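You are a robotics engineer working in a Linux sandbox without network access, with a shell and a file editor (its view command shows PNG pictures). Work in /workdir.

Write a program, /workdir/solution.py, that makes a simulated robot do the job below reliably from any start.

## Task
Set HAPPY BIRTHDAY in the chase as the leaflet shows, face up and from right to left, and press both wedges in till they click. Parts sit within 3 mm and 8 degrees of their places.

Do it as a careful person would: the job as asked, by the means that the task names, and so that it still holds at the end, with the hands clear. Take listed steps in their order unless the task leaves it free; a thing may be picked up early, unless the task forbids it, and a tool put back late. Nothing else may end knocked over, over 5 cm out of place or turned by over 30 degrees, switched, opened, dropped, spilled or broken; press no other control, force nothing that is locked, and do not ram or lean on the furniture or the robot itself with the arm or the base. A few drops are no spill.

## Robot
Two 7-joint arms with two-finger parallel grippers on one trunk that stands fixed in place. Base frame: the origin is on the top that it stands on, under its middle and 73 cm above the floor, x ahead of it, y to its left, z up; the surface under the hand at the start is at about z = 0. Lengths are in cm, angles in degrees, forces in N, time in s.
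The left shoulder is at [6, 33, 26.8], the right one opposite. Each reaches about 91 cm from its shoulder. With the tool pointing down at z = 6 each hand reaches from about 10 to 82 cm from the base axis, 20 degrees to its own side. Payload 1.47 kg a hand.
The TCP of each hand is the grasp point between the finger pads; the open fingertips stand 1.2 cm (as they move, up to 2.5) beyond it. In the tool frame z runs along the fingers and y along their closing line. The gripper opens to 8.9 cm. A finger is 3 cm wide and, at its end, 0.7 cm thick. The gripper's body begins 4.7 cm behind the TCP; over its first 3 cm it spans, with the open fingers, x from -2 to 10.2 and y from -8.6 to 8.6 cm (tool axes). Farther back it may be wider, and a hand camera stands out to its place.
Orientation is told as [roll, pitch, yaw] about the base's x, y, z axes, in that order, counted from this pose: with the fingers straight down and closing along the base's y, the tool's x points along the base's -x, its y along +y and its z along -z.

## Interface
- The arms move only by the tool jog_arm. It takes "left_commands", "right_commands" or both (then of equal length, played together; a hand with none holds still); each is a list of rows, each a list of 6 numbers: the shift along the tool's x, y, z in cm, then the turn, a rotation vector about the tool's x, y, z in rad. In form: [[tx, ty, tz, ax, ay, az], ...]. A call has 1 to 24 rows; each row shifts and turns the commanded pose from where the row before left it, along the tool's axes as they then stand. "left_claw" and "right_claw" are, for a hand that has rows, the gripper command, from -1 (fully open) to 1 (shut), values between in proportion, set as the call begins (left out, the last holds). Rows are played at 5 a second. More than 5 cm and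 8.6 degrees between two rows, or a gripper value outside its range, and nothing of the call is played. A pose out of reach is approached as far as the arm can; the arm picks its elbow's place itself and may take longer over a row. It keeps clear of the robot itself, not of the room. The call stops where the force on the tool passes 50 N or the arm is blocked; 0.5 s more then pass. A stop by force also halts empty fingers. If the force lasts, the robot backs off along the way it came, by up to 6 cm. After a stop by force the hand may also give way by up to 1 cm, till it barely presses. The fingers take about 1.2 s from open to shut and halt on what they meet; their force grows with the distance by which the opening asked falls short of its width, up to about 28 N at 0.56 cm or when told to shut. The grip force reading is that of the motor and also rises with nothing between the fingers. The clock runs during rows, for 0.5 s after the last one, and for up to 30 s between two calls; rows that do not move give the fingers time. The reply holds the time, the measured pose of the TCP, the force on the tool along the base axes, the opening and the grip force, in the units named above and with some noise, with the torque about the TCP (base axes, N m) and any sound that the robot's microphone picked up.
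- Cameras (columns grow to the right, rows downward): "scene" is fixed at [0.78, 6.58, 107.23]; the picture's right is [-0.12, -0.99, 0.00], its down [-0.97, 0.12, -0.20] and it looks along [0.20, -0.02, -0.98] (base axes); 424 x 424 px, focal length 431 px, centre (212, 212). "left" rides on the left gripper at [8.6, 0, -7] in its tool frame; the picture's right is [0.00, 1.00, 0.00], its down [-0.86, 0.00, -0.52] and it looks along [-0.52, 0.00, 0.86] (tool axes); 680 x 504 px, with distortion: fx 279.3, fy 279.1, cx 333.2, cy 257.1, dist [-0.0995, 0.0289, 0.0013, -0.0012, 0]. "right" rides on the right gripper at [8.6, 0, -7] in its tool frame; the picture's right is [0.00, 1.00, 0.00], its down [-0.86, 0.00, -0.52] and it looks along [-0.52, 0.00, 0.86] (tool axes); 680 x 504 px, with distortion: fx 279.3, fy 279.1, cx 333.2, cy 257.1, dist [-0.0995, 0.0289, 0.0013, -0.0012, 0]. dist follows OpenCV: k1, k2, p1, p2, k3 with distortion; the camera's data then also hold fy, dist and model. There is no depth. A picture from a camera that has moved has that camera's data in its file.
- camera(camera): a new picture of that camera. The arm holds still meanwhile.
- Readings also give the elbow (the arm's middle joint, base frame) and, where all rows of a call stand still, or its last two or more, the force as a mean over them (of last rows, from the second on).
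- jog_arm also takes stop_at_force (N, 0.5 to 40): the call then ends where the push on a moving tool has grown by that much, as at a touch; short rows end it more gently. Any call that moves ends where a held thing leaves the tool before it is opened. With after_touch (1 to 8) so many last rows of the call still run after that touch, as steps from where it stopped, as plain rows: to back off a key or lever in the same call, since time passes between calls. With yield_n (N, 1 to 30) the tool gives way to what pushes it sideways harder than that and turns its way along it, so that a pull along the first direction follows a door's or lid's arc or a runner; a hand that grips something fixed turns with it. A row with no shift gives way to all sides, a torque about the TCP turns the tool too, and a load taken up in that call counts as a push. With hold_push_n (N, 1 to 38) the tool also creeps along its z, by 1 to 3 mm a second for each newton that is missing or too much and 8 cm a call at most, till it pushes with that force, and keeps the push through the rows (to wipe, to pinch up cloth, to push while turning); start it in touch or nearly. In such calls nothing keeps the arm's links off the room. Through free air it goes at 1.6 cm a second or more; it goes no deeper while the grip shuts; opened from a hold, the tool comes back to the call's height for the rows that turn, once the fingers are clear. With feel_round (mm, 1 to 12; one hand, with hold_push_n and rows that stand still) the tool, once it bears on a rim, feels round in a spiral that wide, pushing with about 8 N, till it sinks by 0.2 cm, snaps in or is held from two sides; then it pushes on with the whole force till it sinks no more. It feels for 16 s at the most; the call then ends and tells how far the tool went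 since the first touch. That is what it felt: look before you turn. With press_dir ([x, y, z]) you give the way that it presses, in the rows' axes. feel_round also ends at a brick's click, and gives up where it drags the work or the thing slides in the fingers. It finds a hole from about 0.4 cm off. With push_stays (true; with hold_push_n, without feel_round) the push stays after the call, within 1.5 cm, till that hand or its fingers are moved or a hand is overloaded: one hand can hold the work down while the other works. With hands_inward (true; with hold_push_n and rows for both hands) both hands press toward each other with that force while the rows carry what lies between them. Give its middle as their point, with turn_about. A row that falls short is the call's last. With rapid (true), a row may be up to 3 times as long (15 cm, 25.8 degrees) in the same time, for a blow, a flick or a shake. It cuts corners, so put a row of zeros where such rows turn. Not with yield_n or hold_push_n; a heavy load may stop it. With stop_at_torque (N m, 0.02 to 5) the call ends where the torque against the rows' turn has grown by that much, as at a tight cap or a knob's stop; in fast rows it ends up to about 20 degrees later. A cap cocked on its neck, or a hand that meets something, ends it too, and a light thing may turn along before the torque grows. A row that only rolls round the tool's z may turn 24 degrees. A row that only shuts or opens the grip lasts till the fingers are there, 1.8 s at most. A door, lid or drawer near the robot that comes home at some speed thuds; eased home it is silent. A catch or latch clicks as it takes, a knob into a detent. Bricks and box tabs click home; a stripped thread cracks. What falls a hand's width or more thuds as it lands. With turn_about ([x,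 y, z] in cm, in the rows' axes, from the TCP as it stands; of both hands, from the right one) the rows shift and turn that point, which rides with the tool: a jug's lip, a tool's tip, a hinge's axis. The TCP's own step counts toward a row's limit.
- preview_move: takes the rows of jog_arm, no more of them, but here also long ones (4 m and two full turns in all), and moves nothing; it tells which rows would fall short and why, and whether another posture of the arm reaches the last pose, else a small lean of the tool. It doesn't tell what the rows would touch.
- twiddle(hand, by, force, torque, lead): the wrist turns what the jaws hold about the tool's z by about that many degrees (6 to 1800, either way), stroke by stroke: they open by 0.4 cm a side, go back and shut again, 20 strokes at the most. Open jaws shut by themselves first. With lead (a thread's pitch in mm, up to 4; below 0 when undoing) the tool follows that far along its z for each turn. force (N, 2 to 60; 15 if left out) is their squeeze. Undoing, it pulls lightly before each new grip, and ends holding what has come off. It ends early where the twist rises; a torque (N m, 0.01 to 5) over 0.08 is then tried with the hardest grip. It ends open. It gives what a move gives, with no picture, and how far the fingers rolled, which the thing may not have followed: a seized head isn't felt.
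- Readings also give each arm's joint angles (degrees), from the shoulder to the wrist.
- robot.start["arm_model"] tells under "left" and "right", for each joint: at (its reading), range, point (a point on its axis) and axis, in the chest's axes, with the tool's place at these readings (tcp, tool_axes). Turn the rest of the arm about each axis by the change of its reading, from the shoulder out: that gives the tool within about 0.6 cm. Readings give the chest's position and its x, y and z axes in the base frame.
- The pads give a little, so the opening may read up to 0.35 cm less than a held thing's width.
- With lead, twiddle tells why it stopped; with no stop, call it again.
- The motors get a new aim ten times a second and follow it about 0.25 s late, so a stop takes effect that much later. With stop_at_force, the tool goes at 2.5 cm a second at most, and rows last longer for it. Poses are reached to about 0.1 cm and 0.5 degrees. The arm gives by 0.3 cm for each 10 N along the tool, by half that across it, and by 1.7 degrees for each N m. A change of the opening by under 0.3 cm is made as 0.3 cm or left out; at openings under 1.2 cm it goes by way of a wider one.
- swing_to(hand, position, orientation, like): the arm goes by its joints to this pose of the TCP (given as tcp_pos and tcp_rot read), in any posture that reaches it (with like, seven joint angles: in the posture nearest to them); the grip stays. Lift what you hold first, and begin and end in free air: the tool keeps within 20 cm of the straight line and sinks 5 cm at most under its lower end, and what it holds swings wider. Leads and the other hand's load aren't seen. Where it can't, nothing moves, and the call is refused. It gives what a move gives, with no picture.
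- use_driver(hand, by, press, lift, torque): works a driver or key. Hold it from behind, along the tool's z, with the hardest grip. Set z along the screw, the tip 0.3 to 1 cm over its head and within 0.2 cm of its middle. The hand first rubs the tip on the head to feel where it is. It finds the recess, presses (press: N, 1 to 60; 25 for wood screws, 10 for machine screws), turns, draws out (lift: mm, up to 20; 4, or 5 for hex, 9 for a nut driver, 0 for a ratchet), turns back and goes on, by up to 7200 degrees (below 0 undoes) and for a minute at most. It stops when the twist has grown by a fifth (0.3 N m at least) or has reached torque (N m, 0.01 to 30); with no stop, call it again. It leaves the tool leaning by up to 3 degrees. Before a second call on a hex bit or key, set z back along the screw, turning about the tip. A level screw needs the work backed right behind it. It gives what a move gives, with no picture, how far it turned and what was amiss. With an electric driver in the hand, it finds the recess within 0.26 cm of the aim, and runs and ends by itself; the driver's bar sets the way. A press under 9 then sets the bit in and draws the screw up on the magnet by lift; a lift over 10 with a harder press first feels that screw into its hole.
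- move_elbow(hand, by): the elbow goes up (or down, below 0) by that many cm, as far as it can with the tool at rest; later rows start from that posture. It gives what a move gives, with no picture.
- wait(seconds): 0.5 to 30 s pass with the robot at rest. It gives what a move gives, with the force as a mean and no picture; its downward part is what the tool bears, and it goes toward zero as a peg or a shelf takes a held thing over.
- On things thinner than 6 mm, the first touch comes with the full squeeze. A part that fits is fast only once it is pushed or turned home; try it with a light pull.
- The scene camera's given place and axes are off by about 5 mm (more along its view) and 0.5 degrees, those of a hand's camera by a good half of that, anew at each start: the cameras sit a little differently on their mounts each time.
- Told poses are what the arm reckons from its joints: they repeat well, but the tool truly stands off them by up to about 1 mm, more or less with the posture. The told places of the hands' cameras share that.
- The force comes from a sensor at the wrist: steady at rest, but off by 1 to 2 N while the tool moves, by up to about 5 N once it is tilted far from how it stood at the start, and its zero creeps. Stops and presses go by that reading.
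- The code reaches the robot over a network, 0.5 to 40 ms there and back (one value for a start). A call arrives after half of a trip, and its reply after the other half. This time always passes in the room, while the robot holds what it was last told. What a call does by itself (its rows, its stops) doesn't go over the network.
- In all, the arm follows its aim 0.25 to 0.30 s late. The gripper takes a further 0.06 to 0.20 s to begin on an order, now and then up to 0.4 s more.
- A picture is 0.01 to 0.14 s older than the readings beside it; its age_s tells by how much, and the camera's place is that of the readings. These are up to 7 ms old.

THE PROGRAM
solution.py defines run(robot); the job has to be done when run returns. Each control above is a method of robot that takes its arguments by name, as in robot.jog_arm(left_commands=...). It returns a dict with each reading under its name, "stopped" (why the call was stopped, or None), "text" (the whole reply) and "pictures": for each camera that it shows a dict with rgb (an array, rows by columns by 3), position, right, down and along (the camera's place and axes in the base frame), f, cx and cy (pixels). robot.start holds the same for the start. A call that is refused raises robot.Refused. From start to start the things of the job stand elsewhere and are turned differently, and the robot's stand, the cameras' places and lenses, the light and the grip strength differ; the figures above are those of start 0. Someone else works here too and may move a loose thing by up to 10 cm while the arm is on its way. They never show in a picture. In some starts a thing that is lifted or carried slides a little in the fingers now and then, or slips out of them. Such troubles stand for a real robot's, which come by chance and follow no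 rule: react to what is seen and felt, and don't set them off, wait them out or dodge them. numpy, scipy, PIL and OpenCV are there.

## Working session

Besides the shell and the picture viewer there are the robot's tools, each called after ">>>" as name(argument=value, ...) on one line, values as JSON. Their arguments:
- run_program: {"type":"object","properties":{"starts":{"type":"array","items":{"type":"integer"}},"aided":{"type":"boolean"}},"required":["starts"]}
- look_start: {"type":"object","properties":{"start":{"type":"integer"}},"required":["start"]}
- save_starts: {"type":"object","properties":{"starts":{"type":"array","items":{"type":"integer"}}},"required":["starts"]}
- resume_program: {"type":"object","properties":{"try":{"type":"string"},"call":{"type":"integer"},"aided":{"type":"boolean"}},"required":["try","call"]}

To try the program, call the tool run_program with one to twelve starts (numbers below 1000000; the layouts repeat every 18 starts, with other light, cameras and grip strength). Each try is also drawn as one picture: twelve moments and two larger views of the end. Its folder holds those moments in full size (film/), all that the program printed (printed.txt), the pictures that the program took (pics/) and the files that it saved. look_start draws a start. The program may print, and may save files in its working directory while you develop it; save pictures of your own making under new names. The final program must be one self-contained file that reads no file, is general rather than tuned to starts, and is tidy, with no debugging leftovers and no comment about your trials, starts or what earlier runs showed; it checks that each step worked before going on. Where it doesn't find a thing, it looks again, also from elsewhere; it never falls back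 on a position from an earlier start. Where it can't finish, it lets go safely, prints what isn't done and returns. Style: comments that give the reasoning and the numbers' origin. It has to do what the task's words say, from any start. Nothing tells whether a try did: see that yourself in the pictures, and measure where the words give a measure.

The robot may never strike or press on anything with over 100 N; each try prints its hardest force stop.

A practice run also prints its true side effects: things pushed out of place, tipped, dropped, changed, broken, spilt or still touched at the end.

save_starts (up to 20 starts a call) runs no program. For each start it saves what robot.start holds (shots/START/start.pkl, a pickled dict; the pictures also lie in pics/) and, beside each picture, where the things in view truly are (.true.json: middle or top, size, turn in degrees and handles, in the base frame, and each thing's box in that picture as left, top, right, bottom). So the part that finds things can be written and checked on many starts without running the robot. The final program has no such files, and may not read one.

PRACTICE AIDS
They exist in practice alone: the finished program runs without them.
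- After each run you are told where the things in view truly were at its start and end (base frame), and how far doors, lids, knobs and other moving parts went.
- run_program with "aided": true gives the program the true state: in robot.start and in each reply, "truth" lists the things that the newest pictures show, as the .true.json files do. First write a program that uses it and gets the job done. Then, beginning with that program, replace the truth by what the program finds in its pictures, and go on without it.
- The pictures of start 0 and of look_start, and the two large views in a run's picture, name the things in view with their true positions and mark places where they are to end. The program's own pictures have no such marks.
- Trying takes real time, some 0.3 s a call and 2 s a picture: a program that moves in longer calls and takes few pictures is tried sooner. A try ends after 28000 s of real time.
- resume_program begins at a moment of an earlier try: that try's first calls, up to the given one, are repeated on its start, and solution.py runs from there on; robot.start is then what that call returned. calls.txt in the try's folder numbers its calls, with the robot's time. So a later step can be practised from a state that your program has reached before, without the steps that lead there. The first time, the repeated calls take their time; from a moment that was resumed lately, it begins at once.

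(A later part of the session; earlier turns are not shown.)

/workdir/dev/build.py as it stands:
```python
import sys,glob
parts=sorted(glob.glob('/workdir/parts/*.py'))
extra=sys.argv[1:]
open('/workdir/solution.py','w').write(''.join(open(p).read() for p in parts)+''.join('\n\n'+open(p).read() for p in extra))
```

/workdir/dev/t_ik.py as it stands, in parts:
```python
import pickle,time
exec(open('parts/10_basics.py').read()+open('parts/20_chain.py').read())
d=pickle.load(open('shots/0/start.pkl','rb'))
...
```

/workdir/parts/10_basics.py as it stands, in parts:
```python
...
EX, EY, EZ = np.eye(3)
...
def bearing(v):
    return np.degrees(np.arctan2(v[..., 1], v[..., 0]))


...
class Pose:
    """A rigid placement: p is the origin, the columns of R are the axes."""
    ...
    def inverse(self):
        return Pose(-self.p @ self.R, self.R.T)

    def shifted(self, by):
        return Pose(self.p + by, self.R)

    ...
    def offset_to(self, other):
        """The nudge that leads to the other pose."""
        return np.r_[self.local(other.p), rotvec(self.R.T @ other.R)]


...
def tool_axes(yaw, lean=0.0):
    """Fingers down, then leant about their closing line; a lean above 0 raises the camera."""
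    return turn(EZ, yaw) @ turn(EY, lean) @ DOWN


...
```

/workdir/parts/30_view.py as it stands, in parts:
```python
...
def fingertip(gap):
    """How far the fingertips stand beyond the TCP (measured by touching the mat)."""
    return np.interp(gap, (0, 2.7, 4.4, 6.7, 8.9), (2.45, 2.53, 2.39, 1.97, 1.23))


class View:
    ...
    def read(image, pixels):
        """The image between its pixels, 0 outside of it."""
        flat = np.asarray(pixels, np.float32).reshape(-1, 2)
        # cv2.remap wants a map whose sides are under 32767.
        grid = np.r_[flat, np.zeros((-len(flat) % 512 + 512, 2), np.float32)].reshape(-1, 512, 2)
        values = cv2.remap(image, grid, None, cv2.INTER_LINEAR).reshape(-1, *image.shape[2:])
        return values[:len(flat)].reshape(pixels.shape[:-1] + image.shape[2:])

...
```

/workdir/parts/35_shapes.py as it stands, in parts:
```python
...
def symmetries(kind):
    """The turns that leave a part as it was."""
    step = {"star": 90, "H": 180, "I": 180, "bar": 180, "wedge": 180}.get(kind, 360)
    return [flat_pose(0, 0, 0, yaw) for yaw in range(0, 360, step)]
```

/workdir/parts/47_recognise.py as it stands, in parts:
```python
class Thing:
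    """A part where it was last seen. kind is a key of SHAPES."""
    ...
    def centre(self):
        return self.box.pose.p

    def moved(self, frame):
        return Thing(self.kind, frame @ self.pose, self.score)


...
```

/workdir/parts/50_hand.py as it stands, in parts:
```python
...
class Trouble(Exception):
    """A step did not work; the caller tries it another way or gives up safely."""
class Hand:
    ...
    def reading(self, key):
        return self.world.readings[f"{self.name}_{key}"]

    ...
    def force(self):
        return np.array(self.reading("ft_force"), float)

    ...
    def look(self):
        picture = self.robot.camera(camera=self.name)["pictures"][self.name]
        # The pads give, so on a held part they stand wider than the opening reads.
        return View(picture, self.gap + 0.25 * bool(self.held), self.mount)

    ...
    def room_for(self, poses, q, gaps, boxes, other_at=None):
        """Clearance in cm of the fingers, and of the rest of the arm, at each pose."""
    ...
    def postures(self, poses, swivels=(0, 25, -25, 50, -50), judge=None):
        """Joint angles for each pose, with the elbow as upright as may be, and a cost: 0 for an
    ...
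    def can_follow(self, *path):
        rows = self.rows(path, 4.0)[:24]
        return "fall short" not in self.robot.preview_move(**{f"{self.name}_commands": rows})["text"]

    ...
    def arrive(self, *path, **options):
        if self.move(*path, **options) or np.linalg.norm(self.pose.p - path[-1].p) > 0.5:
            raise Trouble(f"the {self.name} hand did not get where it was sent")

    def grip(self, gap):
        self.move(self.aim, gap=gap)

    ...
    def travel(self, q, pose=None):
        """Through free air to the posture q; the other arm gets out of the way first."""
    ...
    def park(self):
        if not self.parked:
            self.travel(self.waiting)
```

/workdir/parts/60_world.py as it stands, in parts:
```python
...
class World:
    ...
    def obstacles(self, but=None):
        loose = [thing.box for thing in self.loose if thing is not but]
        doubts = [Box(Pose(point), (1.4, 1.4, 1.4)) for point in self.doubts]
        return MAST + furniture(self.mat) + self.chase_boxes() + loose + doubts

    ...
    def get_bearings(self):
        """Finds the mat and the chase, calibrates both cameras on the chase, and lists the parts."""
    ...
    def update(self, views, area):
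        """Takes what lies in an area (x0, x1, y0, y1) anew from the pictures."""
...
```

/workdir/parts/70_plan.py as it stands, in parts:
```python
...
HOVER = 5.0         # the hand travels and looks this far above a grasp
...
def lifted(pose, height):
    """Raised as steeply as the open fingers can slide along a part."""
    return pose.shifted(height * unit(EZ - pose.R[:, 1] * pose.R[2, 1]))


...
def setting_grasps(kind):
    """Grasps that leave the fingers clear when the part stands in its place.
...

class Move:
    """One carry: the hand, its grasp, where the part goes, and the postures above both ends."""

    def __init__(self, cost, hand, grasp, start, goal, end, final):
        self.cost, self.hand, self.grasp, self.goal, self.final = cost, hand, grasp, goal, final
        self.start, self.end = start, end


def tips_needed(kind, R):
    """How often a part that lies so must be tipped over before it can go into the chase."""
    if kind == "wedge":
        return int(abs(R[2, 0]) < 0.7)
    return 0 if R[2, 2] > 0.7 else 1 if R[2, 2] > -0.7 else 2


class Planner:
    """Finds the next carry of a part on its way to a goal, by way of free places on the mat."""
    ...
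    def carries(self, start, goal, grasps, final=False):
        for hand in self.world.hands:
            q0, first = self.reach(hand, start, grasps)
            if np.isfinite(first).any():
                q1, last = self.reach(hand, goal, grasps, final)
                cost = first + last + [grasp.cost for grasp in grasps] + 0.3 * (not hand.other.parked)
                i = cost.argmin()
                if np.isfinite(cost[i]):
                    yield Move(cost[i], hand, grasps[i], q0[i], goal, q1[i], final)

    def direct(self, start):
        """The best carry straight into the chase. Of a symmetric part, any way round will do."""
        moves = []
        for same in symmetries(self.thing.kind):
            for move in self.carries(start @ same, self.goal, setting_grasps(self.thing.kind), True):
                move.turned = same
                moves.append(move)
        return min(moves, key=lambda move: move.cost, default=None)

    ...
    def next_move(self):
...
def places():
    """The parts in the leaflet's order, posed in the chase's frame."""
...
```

```bash
cd /workdir; python3 - <<'E'
s=open('parts/70_plan.py').read()
i=s.index('class Move:'); j=s.index('def tips_needed')
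s=s[:i]+'''@dataclasses.dataclass
class Move:
    """One carry of a part from start to goal, with the arm's postures above both."""
    cost: float
    hand: Hand
    grasp: Grasp
    start: Pose
    goal: Pose
    q_start: np.ndarray
    q_goal: np.ndarray
    final: bool


'''+s[j:]
s=s.replace("Move(cost[i], hand, grasps[i], q0[i], goal, q1[i], final)","Move(cost[i], hand, grasps[i], start, goal, q0[i], q1[i], final)")
s=s.replace('''        moves = []
        for same in symmetries(self.thing.kind):
            for move in self.carries(start @ same, self.goal, setting_grasps(self.thing.kind), True):
                move.turned = same
                moves.append(move)
''','''        moves = [move for same in symmetries(self.thing.kind)
                 for move in self.carries(start @ same, self.goal, setting_grasps(self.thing.kind), True)]
''')
open('parts/70_plan.py','w').write(s)
s=open('parts/10_basics.py').read()
open('parts/10_basics.py','w').write("import dataclasses\n"+s)
E
cat > parts/80_job.py <<'E'


# ---------------------------------------------------------------- the job

class Job:
    def __init__(self, robot):
        self.world = World(robot)
        self.barred = []        # (hand, tool pose) that the robot itself would not go to

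    # ---- taking a part

    def pick(self, thing, move):
        """Takes the part as planned. Gives False where it is not as the plan supposed."""
        world, hand, grasp = self.world, move.hand, move.grasp
        thing.pose = move.start
        hand.travel(move.q_start, lifted(thing.pose @ grasp.tool, HOVER))
        hand.grip(max(grasp.opening, 4.5))
        x, y = thing.centre[:2]
        world.update([hand.look()], (x - 7, x + 7, y - 7, y + 7))
        off = move.start.offset_to(thing.pose)
        log("pick", thing.kind, hand.name, thing in world.loose, round(thing.score, 2), off, thing.centre)
        if thing not in world.loose or np.linalg.norm(off[:3]) > 1.0 or np.linalg.norm(off[3:]) > 8:
            return False
        tool = thing.pose @ grasp.tool
        fingers, rest = hand.room_for([tool], move.q_start[None], [grasp.opening], world.obstacles(but=thing))
        if fingers[0] < 0.05 or not hand.can_follow(tool):
            self.barred.append((hand, tool))
            return False
        hand.arrive(lifted(tool, 2.6), gap=grasp.opening)
        if hand.move(tool, step=0.4, stop_at_force=5):
            hand.move(lifted(tool, HOVER))
            raise Trouble("the fingers met something on their way down")
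        hand.grip(0)
        world.loose.remove(thing)
        hand.held = thing.moved(tool.inverse())
        log("  gripped", hand.gap, hand.reading("grip_force"), tool.offset_to(hand.pose), hand.force)
        hand.move(lifted(tool, HOVER), step=1.5)
        log("  lifted", hand.gap)
        return True

    def see_held(self, hand, view):
        held = hand.held
        pose, support = fit(held.shape, view.tool @ held.pose, [view], (0.3, 0.05, 0.3, 0.1, 4, 0.1),
                            reach=5, axes=view.tool.R)
        again = view.tool.inverse() @ pose
        log("  held", round(support, 2), held.pose.offset_to(again))
        held.pose = again

    def see_chase(self, hand, view):
        world = self.world
        screens = [part.moved(world.chase).box for part in world.set] + [hand.held.moved(view.tool).box]
        pose, support = fit(SHAPES["chase"], world.chase, [view], (0.3, 0.3, 0.1, 0.15, 0.15, 0.5), screens, reach=4)
        log("  chase", round(support, 2), world.chase.offset_to(pose))
        world.chase = pose

    # ---- setting it

    def set_in(self, place, move):
        world, hand = self.world, move.hand
        hand.travel(move.q_goal, lifted(move.goal @ move.grasp.tool, HOVER))
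        view = hand.look()
        self.see_held(hand, view)
        self.see_chase(hand, view)
        tool = world.chase @ place.pose @ hand.held.pose.inverse()
        right = world.chase.R[:, 0]
        early = tool.shifted(-0.3 * right * (place.kind in SIGNS))
        hand.arrive(lifted(early, 2.6))
        log("  over", world.chase.R.T @ (hand.pose.p - hand.aim.p), hand.aim.offset_to(hand.pose)[3:], hand.force)
        stopped = hand.move(lifted(early, 1.6), early, step=0.2, stop_at_force=4)
        log("  down", stopped, world.chase.R.T @ (hand.pose.p - early.p), early.offset_to(hand.pose)[3:], hand.force)
        if not stopped and place.kind in SIGNS:
            stopped = hand.move(tool.shifted(0.03 * right), step=0.12, stop_at_force=4)
            log("  slid", stopped, world.chase.R.T @ (hand.pose.p - tool.p), world.chase.R.T @ hand.force)
        hand.grip(move.grasp.width + 0.55)
        hand.held = None
        world.set.append(place)
        hand.move(lifted(hand.aim, HOVER), step=1.5)
        if place.kind == "wedge":
            self.press(hand, place)

    def press(self, hand, place):
        world = self.world
        head = (world.chase @ place.pose)((0, 0, 3.4))
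        tools = [Pose(head + fingertip(0) * EZ, tool_axes(bearing(world.chase.R[:, 0]) + yaw)) for yaw in (90, -90, 0, 180)]
        q, cost = hand.postures([lifted(tool, HOVER) for tool in tools])
        i = (cost + abs(q - hand.joints).max(1) / 200).argmin()
        hand.grip(0)
        hand.travel(q[i], lifted(tools[i], HOVER))
        hand.look()
        hand.move(lifted(tools[i], 2.5))
        hand.move(lifted(tools[i], -0.1), step=0.2, stop_at_force=2)
        for k in range(16):
            log("  press", hand.pose.p - tools[i].p, hand.force, {k: v for k, v in world.readings.items() if "sound" in k or k == "stopped"})
            if hand.force[2] > 38:
                break
            hand.move(lifted(hand.aim, -0.15))
        log(world.readings["text"])
        hand.move(lifted(tools[i], HOVER))
        hand.look()

    def put_down(self, move):
        hand = move.hand
        tool = move.goal @ move.grasp.tool
        hand.travel(move.q_goal, lifted(tool, HOVER))
        self.see_held(hand, hand.look())
        tool = move.goal @ hand.held.pose.inverse()
        hand.arrive(lifted(tool, 1.0))
        hand.move(lifted(tool, -0.05), step=0.2, stop_at_force=3)
        hand.grip(move.grasp.opening)
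        self.world.loose.append(Thing(hand.held.kind, move.goal))
        hand.held = None
        hand.move(lifted(tool, HOVER), step=1.5)

    def fill(self, place):
        world = self.world
        for _ in range(6):
            things = [thing for thing in world.loose if thing.kind == place.kind]
            if not things:
                raise Trouble(f"no {place.kind}")
            thing = things[0]
            move = Planner(world, thing, world.chase @ place.pose, self.barred).next_move()
            if self.pick(thing, move):
                if move.final:
                    return self.set_in(place, move)
                self.put_down(move)

    def work(self):
        self.world.get_bearings()
        log([(t.kind, round(t.score, 2)) for t in self.world.loose], self.world.doubts, [h.mount for h in self.world.hands], self.world.chase.p)
        for place in places():
            self.fill(place)
        for hand in self.world.hands:
            hand.park()


def run(robot):
    Job(robot).work()
E
cat > dev/debug.py <<'E'
import pickle, traceback
np.set_printoptions(precision=2, suppress=True, linewidth=200)
_state = dict(world=None, pics=[], calls=0)
def log(*a):
    w = _state['world']
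    print('[%d p%d %.0fs]' % (_state['calls'], len(_state['pics']), w.readings['time'] if w else 0), *a)
class _Robot:
    def __init__(s, r): s.r = r; s.start = r.start; s.Refused = r.Refused
    def __getattr__(s, k):
        f = getattr(s.r, k)
        def g(**kw):
            _state['calls'] += 1
            rep = f(**kw)
            if k == 'camera':
                p = dict(rep['pictures'][kw['camera']]); p['rgb'] = cv2.imencode('.png', p['rgb'])[1]
                w = _state['world']; h = [h for h in w.hands if h.name == kw['camera']][0]
                pk = lambda T: (T.p, T.R) if T is not None else None
                p.update(hand=h.name, gap=h.gap + 0.25*bool(h.held), mount=h.mount.copy(), truth=rep.get('truth'), chase=pk(w.chase), mat=pk(w.mat),
                         held=h.held and (h.held.kind, pk(h.held.pose)), set=[(t.kind, pk(t.pose)) for t in w.set], loose=[(t.kind, pk(t.pose)) for t in w.loose], doubts=list(w.doubts))
                _state['pics'].append(p)
            elif rep.get('stopped') or rep.get('sound') or rep.get('sounds'): log('   !', k, rep.get('stopped'), rep.get('sound'), rep.get('sounds'))
            return rep
        return g
_init = World.__init__
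def _world_init(self, robot):
    _state['world'] = self; _init(self, robot)
World.__init__ = _world_init
_run = run
def run(robot):
    _state.update(pics=[], calls=0)
    try: _run(_Robot(robot))
    except Exception: print(traceback.format_exc())
    log('end')
    pickle.dump(dict(pics=_state['pics']), open('pics.pkl', 'wb'))
E
python3 dev/build.py dev/debug.py
```

```text
(no output)
```

>>> run_program(starts=[0], aided=true)

```text
start 0: the program ran to its end; ended at 60 s after 35 calls; force stops 0; side effects: none; picture: runs/010_start0/film.png
truly, at the start (base frame, cm): type chase middle [30.4, -0.1, 1.9], turned -104.0 degrees; spacing bar middle [47.9, 11.7, 1.6], turned -80.0 degrees; star block middle [37.5, -14.5, 2.1], turned 178.0 degrees; letter h block middle [41.5, 29.7, 2.1], turned -77.0 degrees; letter a block middle [15.8, 7.9, 1.2], turned -41.0 degrees; letter p block middle [38.6, 23.2, 2.1], turned 95.0 degrees; letter p block middle [46.5, -30.3, 2.1], turned -71.0 degrees; letter y block middle [10.4, 19.2, 1.2], turned -121.0 degrees; star block middle [21.8, 34.4, 2.1], turned -71.0 degrees; letter b block middle [32.9, 32.7, 2.1], turned -65.0 degrees; letter i block middle [43.4, -20.5, 2.1], turned 28.0 degrees; letter r block middle [21.8, -14.6, 2.1], turned 15.0 degrees; letter t block middle [21.8, -28.0, 2.1], turned 178.0 degrees; letter h block middle [46.1, -34.8, 2.1], turned 89.0 degrees; letter d block middle [39.1, -36.7, 2.1], turned -70.0 degrees; letter a block middle [32.1, -36.7, 2.1], turned -58.0 degrees
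truly, at the end (base frame, cm): type chase middle [30.4, -0.1, 1.9], turned -104.0 degrees; spacing bar middle [47.9, 11.7, 1.6], turned -80.0 degrees; star block middle [37.5, -14.5, 2.1], turned 178.0 degrees; letter h block middle [41.5, 29.7, 2.1], turned -77.0 degrees; letter a block middle [15.8, 7.9, 1.2], turned -41.0 degrees; letter p block middle [38.6, 23.2, 2.1], turned 95.0 degrees; letter p block middle [46.5, -30.3, 2.1], turned -71.0 degrees; letter y block middle [10.4, 19.2, 1.2], turned -121.0 degrees; star block middle [21.8, 34.4, 2.1], turned -71.0 degrees; letter b block middle [32.9, 32.7, 2.1], turned -65.0 degrees; letter i block middle [43.4, -20.5, 2.1], turned 28.0 degrees; letter r block middle [21.8, -14.6, 2.1], turned 15.0 degrees; letter t block middle [21.8, -28.0, 2.1], turned 178.0 degrees; letter h block middle [46.1, -34.8, 2.1], turned 89.0 degrees; letter d block middle [39.1, -36.7, 2.1], turned -70.0 degrees; letter a block middle [32.1, -36.7, 2.1], turned -58.0 degrees
[32 p14 48s] [('bar', np.float64(0.37)), ('wedge', np.float64(0.78)), ('wedge', np.float64(0.72)), ('star', np.float64(0.81)), ('A', np.float64(0.79)), ('P', np.float64(0.67)), ('P', np.float64(0.69)), ('B', np.float64(0.75)), ('R', np.float64(0.73)), ('T', np.float64(0.78)), ('Y', np.float64(0.79)), ('I', np.float64(0.78)), ('star', np.float64(0.85)), ('A', np.float64(0.84)), ('Y', np.float64(0.78))] [array([48. , 14.8,  2. ]), array([ 46.6, -35. ,   2. ]), array([ 39.4, -36.8,   2. ]), array([42., 30.,  2.]), array([ 8.4, -0.6,  1.1])] [array([-0.06,  0.19, -0.19, -0.12, -0.25,  0.2 ]), array([ 0.12, -0.13, -0.1 ,  0.15,  0.07, -0.02])] [30.45 -0.08  2.  ]
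[35 p15 60s] pick bar left False 0.37 [0. 0. 0. 0. 0. 0.] [50.47 -9.41  1.6 ]
Traceback (most recent call last):
  File "solution.py", line 1688, in run
    try: _run(_Robot(robot))
         ~~~~^^^^^^^^^^^^^^^
  File "solution.py", line 1655, in run
    Job(robot).work()
    ~~~~~~~~~~~~~~~^^
  File "solution.py", line 1649, in work
    self.fill(place)
    ~~~~~~~~~^^^^^^^
  File "solution.py", line 1640, in fill
    if self.pick(thing, move):
       ~~~~~~~~~^^^^^^^^^^^^^
  File "solution.py", line 1532, in pick
    world, hand, grasp = self.world, move.hand, move.grasp
                                     ^^^^^^^^^
AttributeError: 'NoneType' object has no attribute 'hand'

[35 p15 60s] end
```

```bash
cd /workdir && ls -la . parts dev && wc -l parts/*.py
```

```text
.:
total 120
drwxr-xr-x  9 agent agent  4096 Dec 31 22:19 .
drwxr-xr-x 22 root  root   4096 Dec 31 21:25 ..
drwxr-xr-x  2 agent agent  4096 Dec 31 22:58 dev
drwxr-xr-x  2 agent agent  4096 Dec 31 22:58 parts
drwxr-xr-x  2 agent agent  4096 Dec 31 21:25 pics
drwxr-xr-x 22 agent agent  4096 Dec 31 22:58 runs
drwxr-xr-x 20 agent agent  4096 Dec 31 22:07 shots
-rw-r--r--  1 agent agent 81394 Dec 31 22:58 solution.py
drwxr-xr-x  3 agent agent  4096 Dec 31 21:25 start0
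drwxr-xr-x  2 agent agent  4096 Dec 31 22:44 tmp

dev:
total 100
drwxr-xr-x 2 agent agent 4096 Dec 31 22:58 .
drwxr-xr-x 9 agent agent 4096 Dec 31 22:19 ..
-rw-r--r-- 1 agent agent 3376 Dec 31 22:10 base.py
-rw-r--r-- 1 agent agent  207 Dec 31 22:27 build.py
-rw-r--r-- 1 agent agent 3402 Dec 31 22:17 chasefit.py
-rw-r--r-- 1 agent agent 3494 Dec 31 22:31 collect.py
-rw-r--r-- 1 agent agent  655 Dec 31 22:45 data.py
-rw-r--r-- 1 agent agent 1710 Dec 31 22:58 debug.py
-rw-r--r-- 1 agent agent 1526 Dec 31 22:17 geo.py
-rw-r--r-- 1 agent agent 1302 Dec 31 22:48 sheet.py
-rw-r--r-- 1 agent agent 1970 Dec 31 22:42 t_avg.py
-rw-r--r-- 1 agent agent 1171 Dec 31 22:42 t_avg2.py
-rw-r--r-- 1 agent agent 1518 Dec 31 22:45 t_cal.py
-rw-r--r-- 1 agent agent 1253 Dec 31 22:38 t_col.py
-rw-r--r-- 1 agent agent 1100 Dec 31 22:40 t_gl.py
-rw-r--r-- 1 agent agent  766 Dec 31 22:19 t_ik.py
-rw-r--r-- 1 agent agent 1465 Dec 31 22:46 t_odd.py
-rw-r--r-- 1 agent agent 2039 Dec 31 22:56 t_plan.py
-rw-r--r-- 1 agent agent 2099 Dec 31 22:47 t_rec.py
-rw-r--r-- 1 agent agent 1415 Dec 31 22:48 t_rec2.py
-rw-r--r-- 1 agent agent 1446 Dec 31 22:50 t_rec3.py
-rw-r--r-- 1 agent agent  666 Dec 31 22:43 t_shape.py
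-rw-r--r-- 1 agent agent 1586 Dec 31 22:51 t_wed.py
-rw-r--r-- 1 agent agent 4826 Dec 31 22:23 tmp_hand.py

parts:
total 108
drwxr-xr-x 2 agent agent  4096 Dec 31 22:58 .
drwxr-xr-x 9 agent agent  4096 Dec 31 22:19 ..
-rw-r--r-- 1 agent agent  3528 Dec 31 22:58 10_basics.py
-rw-r--r-- 1 agent agent  2808 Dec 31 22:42 20_chain.py
-rw-r--r-- 1 agent agent  3871 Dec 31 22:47 30_view.py
-rw-r--r-- 1 agent agent  4908 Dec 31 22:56 33_fit.py
-rw-r--r-- 1 agent agent  5772 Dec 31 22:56 35_shapes.py
-rw-r--r-- 1 agent agent  3227 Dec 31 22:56 40_room.py
-rw-r--r-- 1 agent agent  5405 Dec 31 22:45 45_find.py
-rw-r--r-- 1 agent agent  2093 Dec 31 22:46 46_spots.py
-rw-r--r-- 1 agent agent  9390 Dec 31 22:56 47_recognise.py
-rw-r--r-- 1 agent agent 10338 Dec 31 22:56 50_hand.py
-rw-r--r-- 1 agent agent 11540 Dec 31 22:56 60_world.py
-rw-r--r-- 1 agent agent 10625 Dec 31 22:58 70_plan.py
-rw-r--r-- 1 agent agent  6177 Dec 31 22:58 80_job.py
  116 parts/10_basics.py
   54 parts/20_chain.py
   79 parts/30_view.py
  102 parts/33_fit.py
  117 parts/35_shapes.py
   70 parts/40_room.py
  116 parts/45_find.py
   36 parts/46_spots.py
  186 parts/47_recognise.py
  211 parts/50_hand.py
  215 parts/60_world.py
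  216 parts/70_plan.py
  137 parts/80_job.py
 1655 total
```

```bash
cd /workdir && cat parts/10_basics.py parts/20_chain.py parts/30_view.py parts/33_fit.py
```

```text
import dataclasses
import functools
import itertools

import cv2
import numpy as np
from scipy import ndimage
from scipy.optimize import least_squares
from scipy.spatial.transform import Rotation

EX, EY, EZ = np.eye(3)
DOWN = np.diag([-1.0, 1.0, -1.0])       # the tool's axes at roll = pitch = yaw = 0


def unit(v):
    v = np.asarray(v, float)
    return v / np.linalg.norm(v, axis=-1, keepdims=True)


def turn(axis, degrees):
    return Rotation.from_rotvec(np.radians(degrees) * unit(axis)).as_matrix()


def rotvec(R):
    """Rotation vector in degrees."""
    return Rotation.from_matrix(R).as_rotvec(degrees=True)


def spin(vector):
    """Matrix of a rotation vector in degrees."""
    return Rotation.from_rotvec(vector, degrees=True).as_matrix()


def wrap(degrees):
    return (degrees + 180.0) % 360.0 - 180.0


def bearing(v):
    return np.degrees(np.arctan2(v[..., 1], v[..., 0]))


def swing(a, b):
    """Rotation vector (degrees) of the shortest turn that takes direction a to b."""
    c = np.cross(a, b)
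    s = np.linalg.norm(c)
    return c * np.degrees(np.arctan2(s, a @ b)) / max(s, 1e-9)


class Pose:
    """A rigid placement: p is the origin, the columns of R are the axes."""

    def __init__(self, p=(0, 0, 0), R=np.eye(3)):
        self.p, self.R = np.array(p, float), np.array(R, float)

    def __matmul__(self, other):
        return Pose(self(other.p), self.R @ other.R)

    def __call__(self, points):
        return np.asarray(points, float) @ self.R.T + self.p

    def local(self, points):
        return (np.asarray(points, float) - self.p) @ self.R

    def inverse(self):
        return Pose(-self.p @ self.R, self.R.T)

    def shifted(self, by):
        return Pose(self.p + by, self.R)

    def nudged(self, d):
        """Shifted by d[:3] (cm) and turned by d[3:] (degrees), both in its own axes."""
        return Pose(self(d[:3]), self.R @ spin(d[3:]))

    def offset_to(self, other):
        """The nudge that leads to the other pose."""
        return np.r_[self.local(other.p), rotvec(self.R.T @ other.R)]


def flat_pose(x, y, z, yaw):
    return Pose((x, y, z), turn(EZ, yaw))


def tool_axes(yaw, lean=0.0):
    """Fingers down, then leant about their closing line; a lean above 0 raises the camera."""
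    return turn(EZ, yaw) @ turn(EY, lean) @ DOWN


def box_corners(low, high):
    return np.array(list(itertools.product(*zip(low, high))), float)


class Box:
    """A solid, as an obstacle and as something that hides what lies behind it."""

    def __init__(self, pose, half):
        self.pose, self.half = pose, np.array(half, float)

    @staticmethod
    def spanning(frame, low, high):
        low, high = np.array(low, float), np.array(high, float)
        return Box(frame @ Pose((low + high) / 2), (high - low) / 2)

    def corners(self, margin=0.0):
        return self.pose(box_corners(-self.half - margin, self.half + margin))

    def distance(self, points):
        """Distance of points from the box, below 0 inside."""
        d = abs(self.pose.local(points)) - self.half
        return np.linalg.norm(np.maximum(d, 0), axis=-1) + np.minimum(d.max(-1), 0)

    def hides(self, points, eye):
        """Whether the line of sight to each point passes through it; its own skin is seen."""
        a, half = self.pose.local(points), self.half - 0.02
        way = self.pose.local(eye) - a + 1e-9
        enter, leave = np.sort([(-half - a) / way, (half - a) / way], axis=0)
        return np.maximum(enter.max(-1), 0) < np.minimum(leave.min(-1), 1)


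# ---------------------------------------------------------------- the arm's joints

class Chain:
    """Forward and inverse kinematics from robot.start["arm_model"], for many poses at once."""

    def __init__(self, model, chest):
        self.at = np.array(model["at"], float)
        self.limits = np.array(model["range"], float)
        self.points = chest(model["point"])
        self.axes = unit(np.array(model["axis"]) @ chest.R.T)
        self.tool = chest @ Pose(model["tcp"], np.array(model["tool_axes"]).T)
        self.shoulder = self.points[0]

    def forward(self, q):
        """Points on the seven axes, the axes, the TCP and the tool's axes for rows of angles."""
        n = len(q)
        R, t = np.tile(np.eye(3), (n, 1, 1)), np.zeros((n, 3))
        points, axes = np.empty((n, 7, 3)), np.empty((n, 7, 3))
        for i, (point, axis) in enumerate(zip(self.points, self.axes)):
            points[:, i], axes[:, i] = R @ point + t, R @ axis
            R = R @ spin((q[:, i] - self.at[i])[:, None] * axis)
            t = points[:, i] - R @ point
        return points, axes, R @ self.tool.p + t, R @ self.tool.R

    def inverse(self, poses, swivel=0.0, seed=None):
        """Angles that reach the poses with the third joint held at swivel (0: elbow on top).

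        Also gives each solution's distance from the joints' limits in degrees, below 0 where
        the pose is out of reach.
        """
        p, R = np.array([a.p for a in poses]), np.array([a.R for a in poses])
        if seed is None:
            # An elbow-up posture that faces the wrist, which lies 25 cm behind the TCP.
            q = np.tile([0.0, 10.0, 0.0, 120.0, 0.0, 50.0, 0.0], (len(p), 1))
            q[:, 0] = bearing(p - 25 * R[:, :, 2] - self.shoulder) * self.axes[0, 2] - swivel
            q[:, 2] = swivel
            _, axes, _, have = self.forward(q)
            q[:, 6] = (bearing(R[:, :, 1]) - bearing(have[:, :, 1])) * np.sign(axes[:, 6, 2])
        else:
            q = np.array(seed, float)
        free = [0, 1, 3, 4, 5, 6]
        for _ in range(25):
            points, axes, tcp, have = self.forward(q)
            # 20 cm for a radian weighs turns and shifts about alike.
            miss = np.c_[p - tcp, 20 * np.radians(rotvec(R @ have.transpose(0, 2, 1)))]
            J = np.concatenate([np.cross(axes, tcp[:, None] - points), 20 * axes], 2)[:, free]
            step = np.degrees(np.linalg.solve(J @ J.transpose(0, 2, 1) + np.eye(6),
                                              J @ miss[:, :, None])[:, :, 0])
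            q[:, free] += step / np.maximum(1, abs(step).max(1, keepdims=True) / 20)
        q = wrap(q)
        margin = np.minimum(q - self.limits[:, 0], self.limits[:, 1] - q).min(1)
        return q, np.where(np.linalg.norm(miss, axis=1) < 0.1, margin, -90.0)


# ---------------------------------------------------------------- pictures

# The hand camera in the tool frame, from the robot's description: right, down, along.
CAMERA = Pose((8.6, 0, -7), turn(EY, -31.1) @ turn(EZ, 90))


def fingertip(gap):
    """How far the fingertips stand beyond the TCP (measured by touching the mat)."""
    return np.interp(gap, (0, 2.7, 4.4, 6.7, 8.9), (2.45, 2.53, 2.39, 1.97, 1.23))


class View:
    """A picture of a hand camera. mount is that camera's offset from its told place."""

    def __init__(self, picture, gap, mount):
        axes = Rotation.from_matrix(np.array([picture[k] for k in ("right", "down", "along")]).T)
        self.told = Pose(picture["position"], axes.as_matrix())
        self.tool = self.told @ CAMERA.inverse()
        self.mount, self.gap = mount, gap
        self.focal = np.array([picture["f"], picture.get("fy", picture["f"])], float)
        self.centre = np.array([picture["cx"], picture["cy"]], float)
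        self.dist = np.array(picture.get("dist", np.zeros(5)), float)
        self.rgb = np.asarray(picture["rgb"], np.float32)
        self.open = self._outside_gripper()

    @property
    def camera(self):
        return self.told.nudged(self.mount)

    def project(self, points, camera=None):
        """Pixels of points in the base frame; far off the picture for those behind the lens."""
        c = (camera or self.camera).local(points)
        xy = np.clip(c[..., :2] / np.maximum(c[..., 2:], 1e-3), -3, 3)
        x, y = xy[..., 0], xy[..., 1]
        k1, k2, p1, p2, k3 = self.dist
        r2 = x * x + y * y
        radial = 1 + r2 * (k1 + r2 * (k2 + r2 * k3))
        bent = np.stack([x * radial + 2 * p1 * x * y + p2 * (r2 + 2 * x * x),
                         y * radial + 2 * p2 * x * y + p1 * (r2 + 2 * y * y)], -1)
        return self.centre + self.focal * bent

    def _outside_gripper(self):
        """1 where the picture shows the room, 0 where it shows the hand itself."""
        mask = np.pad(np.ones(np.subtract(self.rgb.shape[:2], 8), np.float32), 4)
        half, tip = self.gap / 2, fingertip(self.gap)
        solids = [box_corners((-2.3, -5.2, -6.0), (2.3, 5.2, -4.55))]
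        for side in (np.array([1, 1, 1]), np.array([1, -1, 1])):
            knuckle = box_corners((-1.3, half + 0.1, tip - 5.0), (1.3, half + 1.7, tip - 3.6))
            solids += [side * box_corners((-1.62, half - 0.08, tip - 4), (1.62, half + 0.8, tip + 0.08)),
                       side * box_corners((-1.1, half, tip - 4), (1.1, half + 1.45, tip - 0.7)),
                       side * np.r_[knuckle, box_corners((-1.3, 1.6, -5), (1.3, half + 4, -4.5))]]
        for solid in solids:
            outline = cv2.convexHull(self.project(self.tool(solid)).astype(np.int32))
            cv2.fillConvexPoly(mask, outline, 0)
        return mask

    @staticmethod
    def read(image, pixels):
        """The image between its pixels, 0 outside of it."""
        flat = np.asarray(pixels, np.float32).reshape(-1, 2)
        # cv2.remap wants a map whose sides are under 32767.
        grid = np.r_[flat, np.zeros((-len(flat) % 512 + 512, 2), np.float32)].reshape(-1, 512, 2)
        values = cv2.remap(image, grid, None, cv2.INTER_LINEAR).reshape(-1, *image.shape[2:])
        return values[:len(flat)].reshape(pixels.shape[:-1] + image.shape[2:])

    def shows(self, points):
        return self.read(self.open, self.project(points)) > 0.99

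    def sample(self, points):
        """The colours at which points are seen, and whether they are in the open picture."""
        pixels = self.project(points)
        return self.read(self.rgb, pixels), self.read(self.open, pixels) > 0.99


def plane_grid(xs, ys, z=0.0):
    """Points of a level plane; the first index runs along x, the second along y."""
    return np.stack(np.broadcast_arrays(xs[:, None], ys[None, :], z), -1).astype(float)


# ---------------------------------------------------------------- fitting shapes to pictures

class Shape:
    """A thing's edges as a row of points, and the boxes (low and high corner) that fill it.

    An edge is (start, end) or (start, end, side): the latter shows only from that side.
    """

    def __init__(self, edges, solids, spacing=0.2):
        rows = []
        for a, b, *side in edges:
            a, b = np.array(a, float), np.array(b, float)
            n = max(1, round(np.linalg.norm(b - a) / spacing))
            rows += [(a + (b - a) * (k + 0.5) / n, unit(b - a), side[0] if side else np.zeros(3))
                     for k in range(n)]
        self.points, self.tangents, self.sides = np.array(rows).transpose(1, 0, 2)
        self.solids = np.array(solids, float)
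        self.low, self.high = self.solids[:, 0].min(0), self.solids[:, 1].max(0)
        self.corners = box_corners(self.low, self.high)

    def boxes(self, pose):
        return [Box.spanning(pose, low, high) for low, high in self.solids]

    def visible(self, pose, view, others=()):
        points, eye = pose(self.points), view.camera.p
        seen = view.shows(points) & (((pose.local(eye) - self.points) * self.sides).sum(1) >= 0)
        for box in (*self.boxes(pose), *others):
            seen[seen] = ~box.hides(points[seen], eye)
        return seen


def loop(corners):
    return list(zip(corners, np.roll(corners, -1, 0)))


def rectangle(x0, x1, y0, y1, z):
    return np.array([(x0, y0, z), (x1, y0, z), (x1, y1, z), (x0, y1, z)], float)


def prism(outline, along):
    """The edges of an outline drawn out along a vector."""
    outline = np.array(outline, float)
    return loop(outline) + loop(outline + along) + list(zip(outline, outline + along))


def find_edges(view, points, tangents, reach):
    """Looks across each edge point, reach pixels either way, for the nearest clear edge.

    Gives its offset in pixels, its clearness (0 to 1), and the pixels that the point moves
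    across its edge for each cm along x, y and z.
    """
    pixels = view.project(points)
    moves = np.stack([view.project(points + 0.01 * axis) - pixels for axis in np.eye(3)], 1) / 0.01
    along = unit((tangents[:, :, None] * moves).sum(1) + 1e-9)
    across = along[:, ::-1] * (1, -1)
    steps = np.arange(-reach - 1.5, reach + 1.6, 0.5)
    line = pixels[:, None] + steps[:, None] * across[:, None]
    profile = sum(view.read(view.rgb, line + k * along[:, None]) for k in (-1, 0, 1)) / 3
    contrast = np.linalg.norm(profile[:, 4:] - profile[:, :-4], axis=2)
    contrast /= profile.mean((1, 2))[:, None] + 20
    before, here, after = contrast[:, :-2], contrast[:, 1:-1], contrast[:, 2:]
    steps = steps[3:-3]
    # Only a peak is an edge; the root keeps a faint edge nearby from losing to a strong one.
    merit = ((here >= before) & (here >= after)) * np.sqrt(here) * np.exp(-0.5 * (steps / reach) ** 2)
    best = np.arange(len(points)), merit.argmax(1)
    bend = np.minimum(before[best] - 2 * here[best] + after[best], -1e-6)
    offset = steps[best[1]] + np.clip(0.25 * (before[best] - after[best]) / bend, -0.5, 0.5)
    # The grain alone makes contrasts of up to about 0.04.
    clearness = np.clip((here[best] - 0.04) / 0.12, 0, 1) * (merit[best] > 0)
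    return offset, clearness, (moves * across[:, None]).sum(2)


def fit(shape, pose, views, play, others=(), reach=3.0, axes=np.eye(3)):
    """Moves the shape until its edges lie on those in the pictures.

    play is how far the given pose may be off: along the axes in cm, and about them in degrees.
    Gives the pose and the share of the visible edges that the pictures bear out.
    """
    first, support, both = pose, 0.0, np.kron(np.eye(2), axes)
    stiffness = both / np.square(play) @ both.T
    reaches = [reach * 0.7 ** k for k in range(9) if reach * 0.7 ** k > 1.5] + [1.5, 1.5, 1.5]
    for reach in reaches:
        found = []
        for view in views:
            seen = shape.visible(pose, view, others)
            if seen.sum() >= 12:
                points = pose(shape.points[seen])
                offset, clearness, moves = find_edges(view, points, shape.tangents[seen] @ pose.R.T, reach)
                found.append(np.c_[offset, clearness, moves, np.radians(np.cross(points - pose.p, moves))])
        if not found:
            return first, 0.0
        found = np.concatenate(found)
        offset, clearness, J = found[:, 0], found[:, 1], found[:, 2:]
        gone, d = np.r_[pose.p - first.p, rotvec(pose.R @ first.R.T)], np.zeros(6)
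        for _ in range(4):
            weight = clearness / (1 + ((offset - J @ d) / (0.4 * reach)) ** 2)
            weighted = J.T * weight / (0.6 * reach) ** 2
            d = np.linalg.solve(weighted @ J + stiffness, weighted @ offset - stiffness @ gone)
        pose, support = Pose(pose.p + d[:3], spin(d[3:]) @ pose.R), weight.mean()
    return pose, support
```

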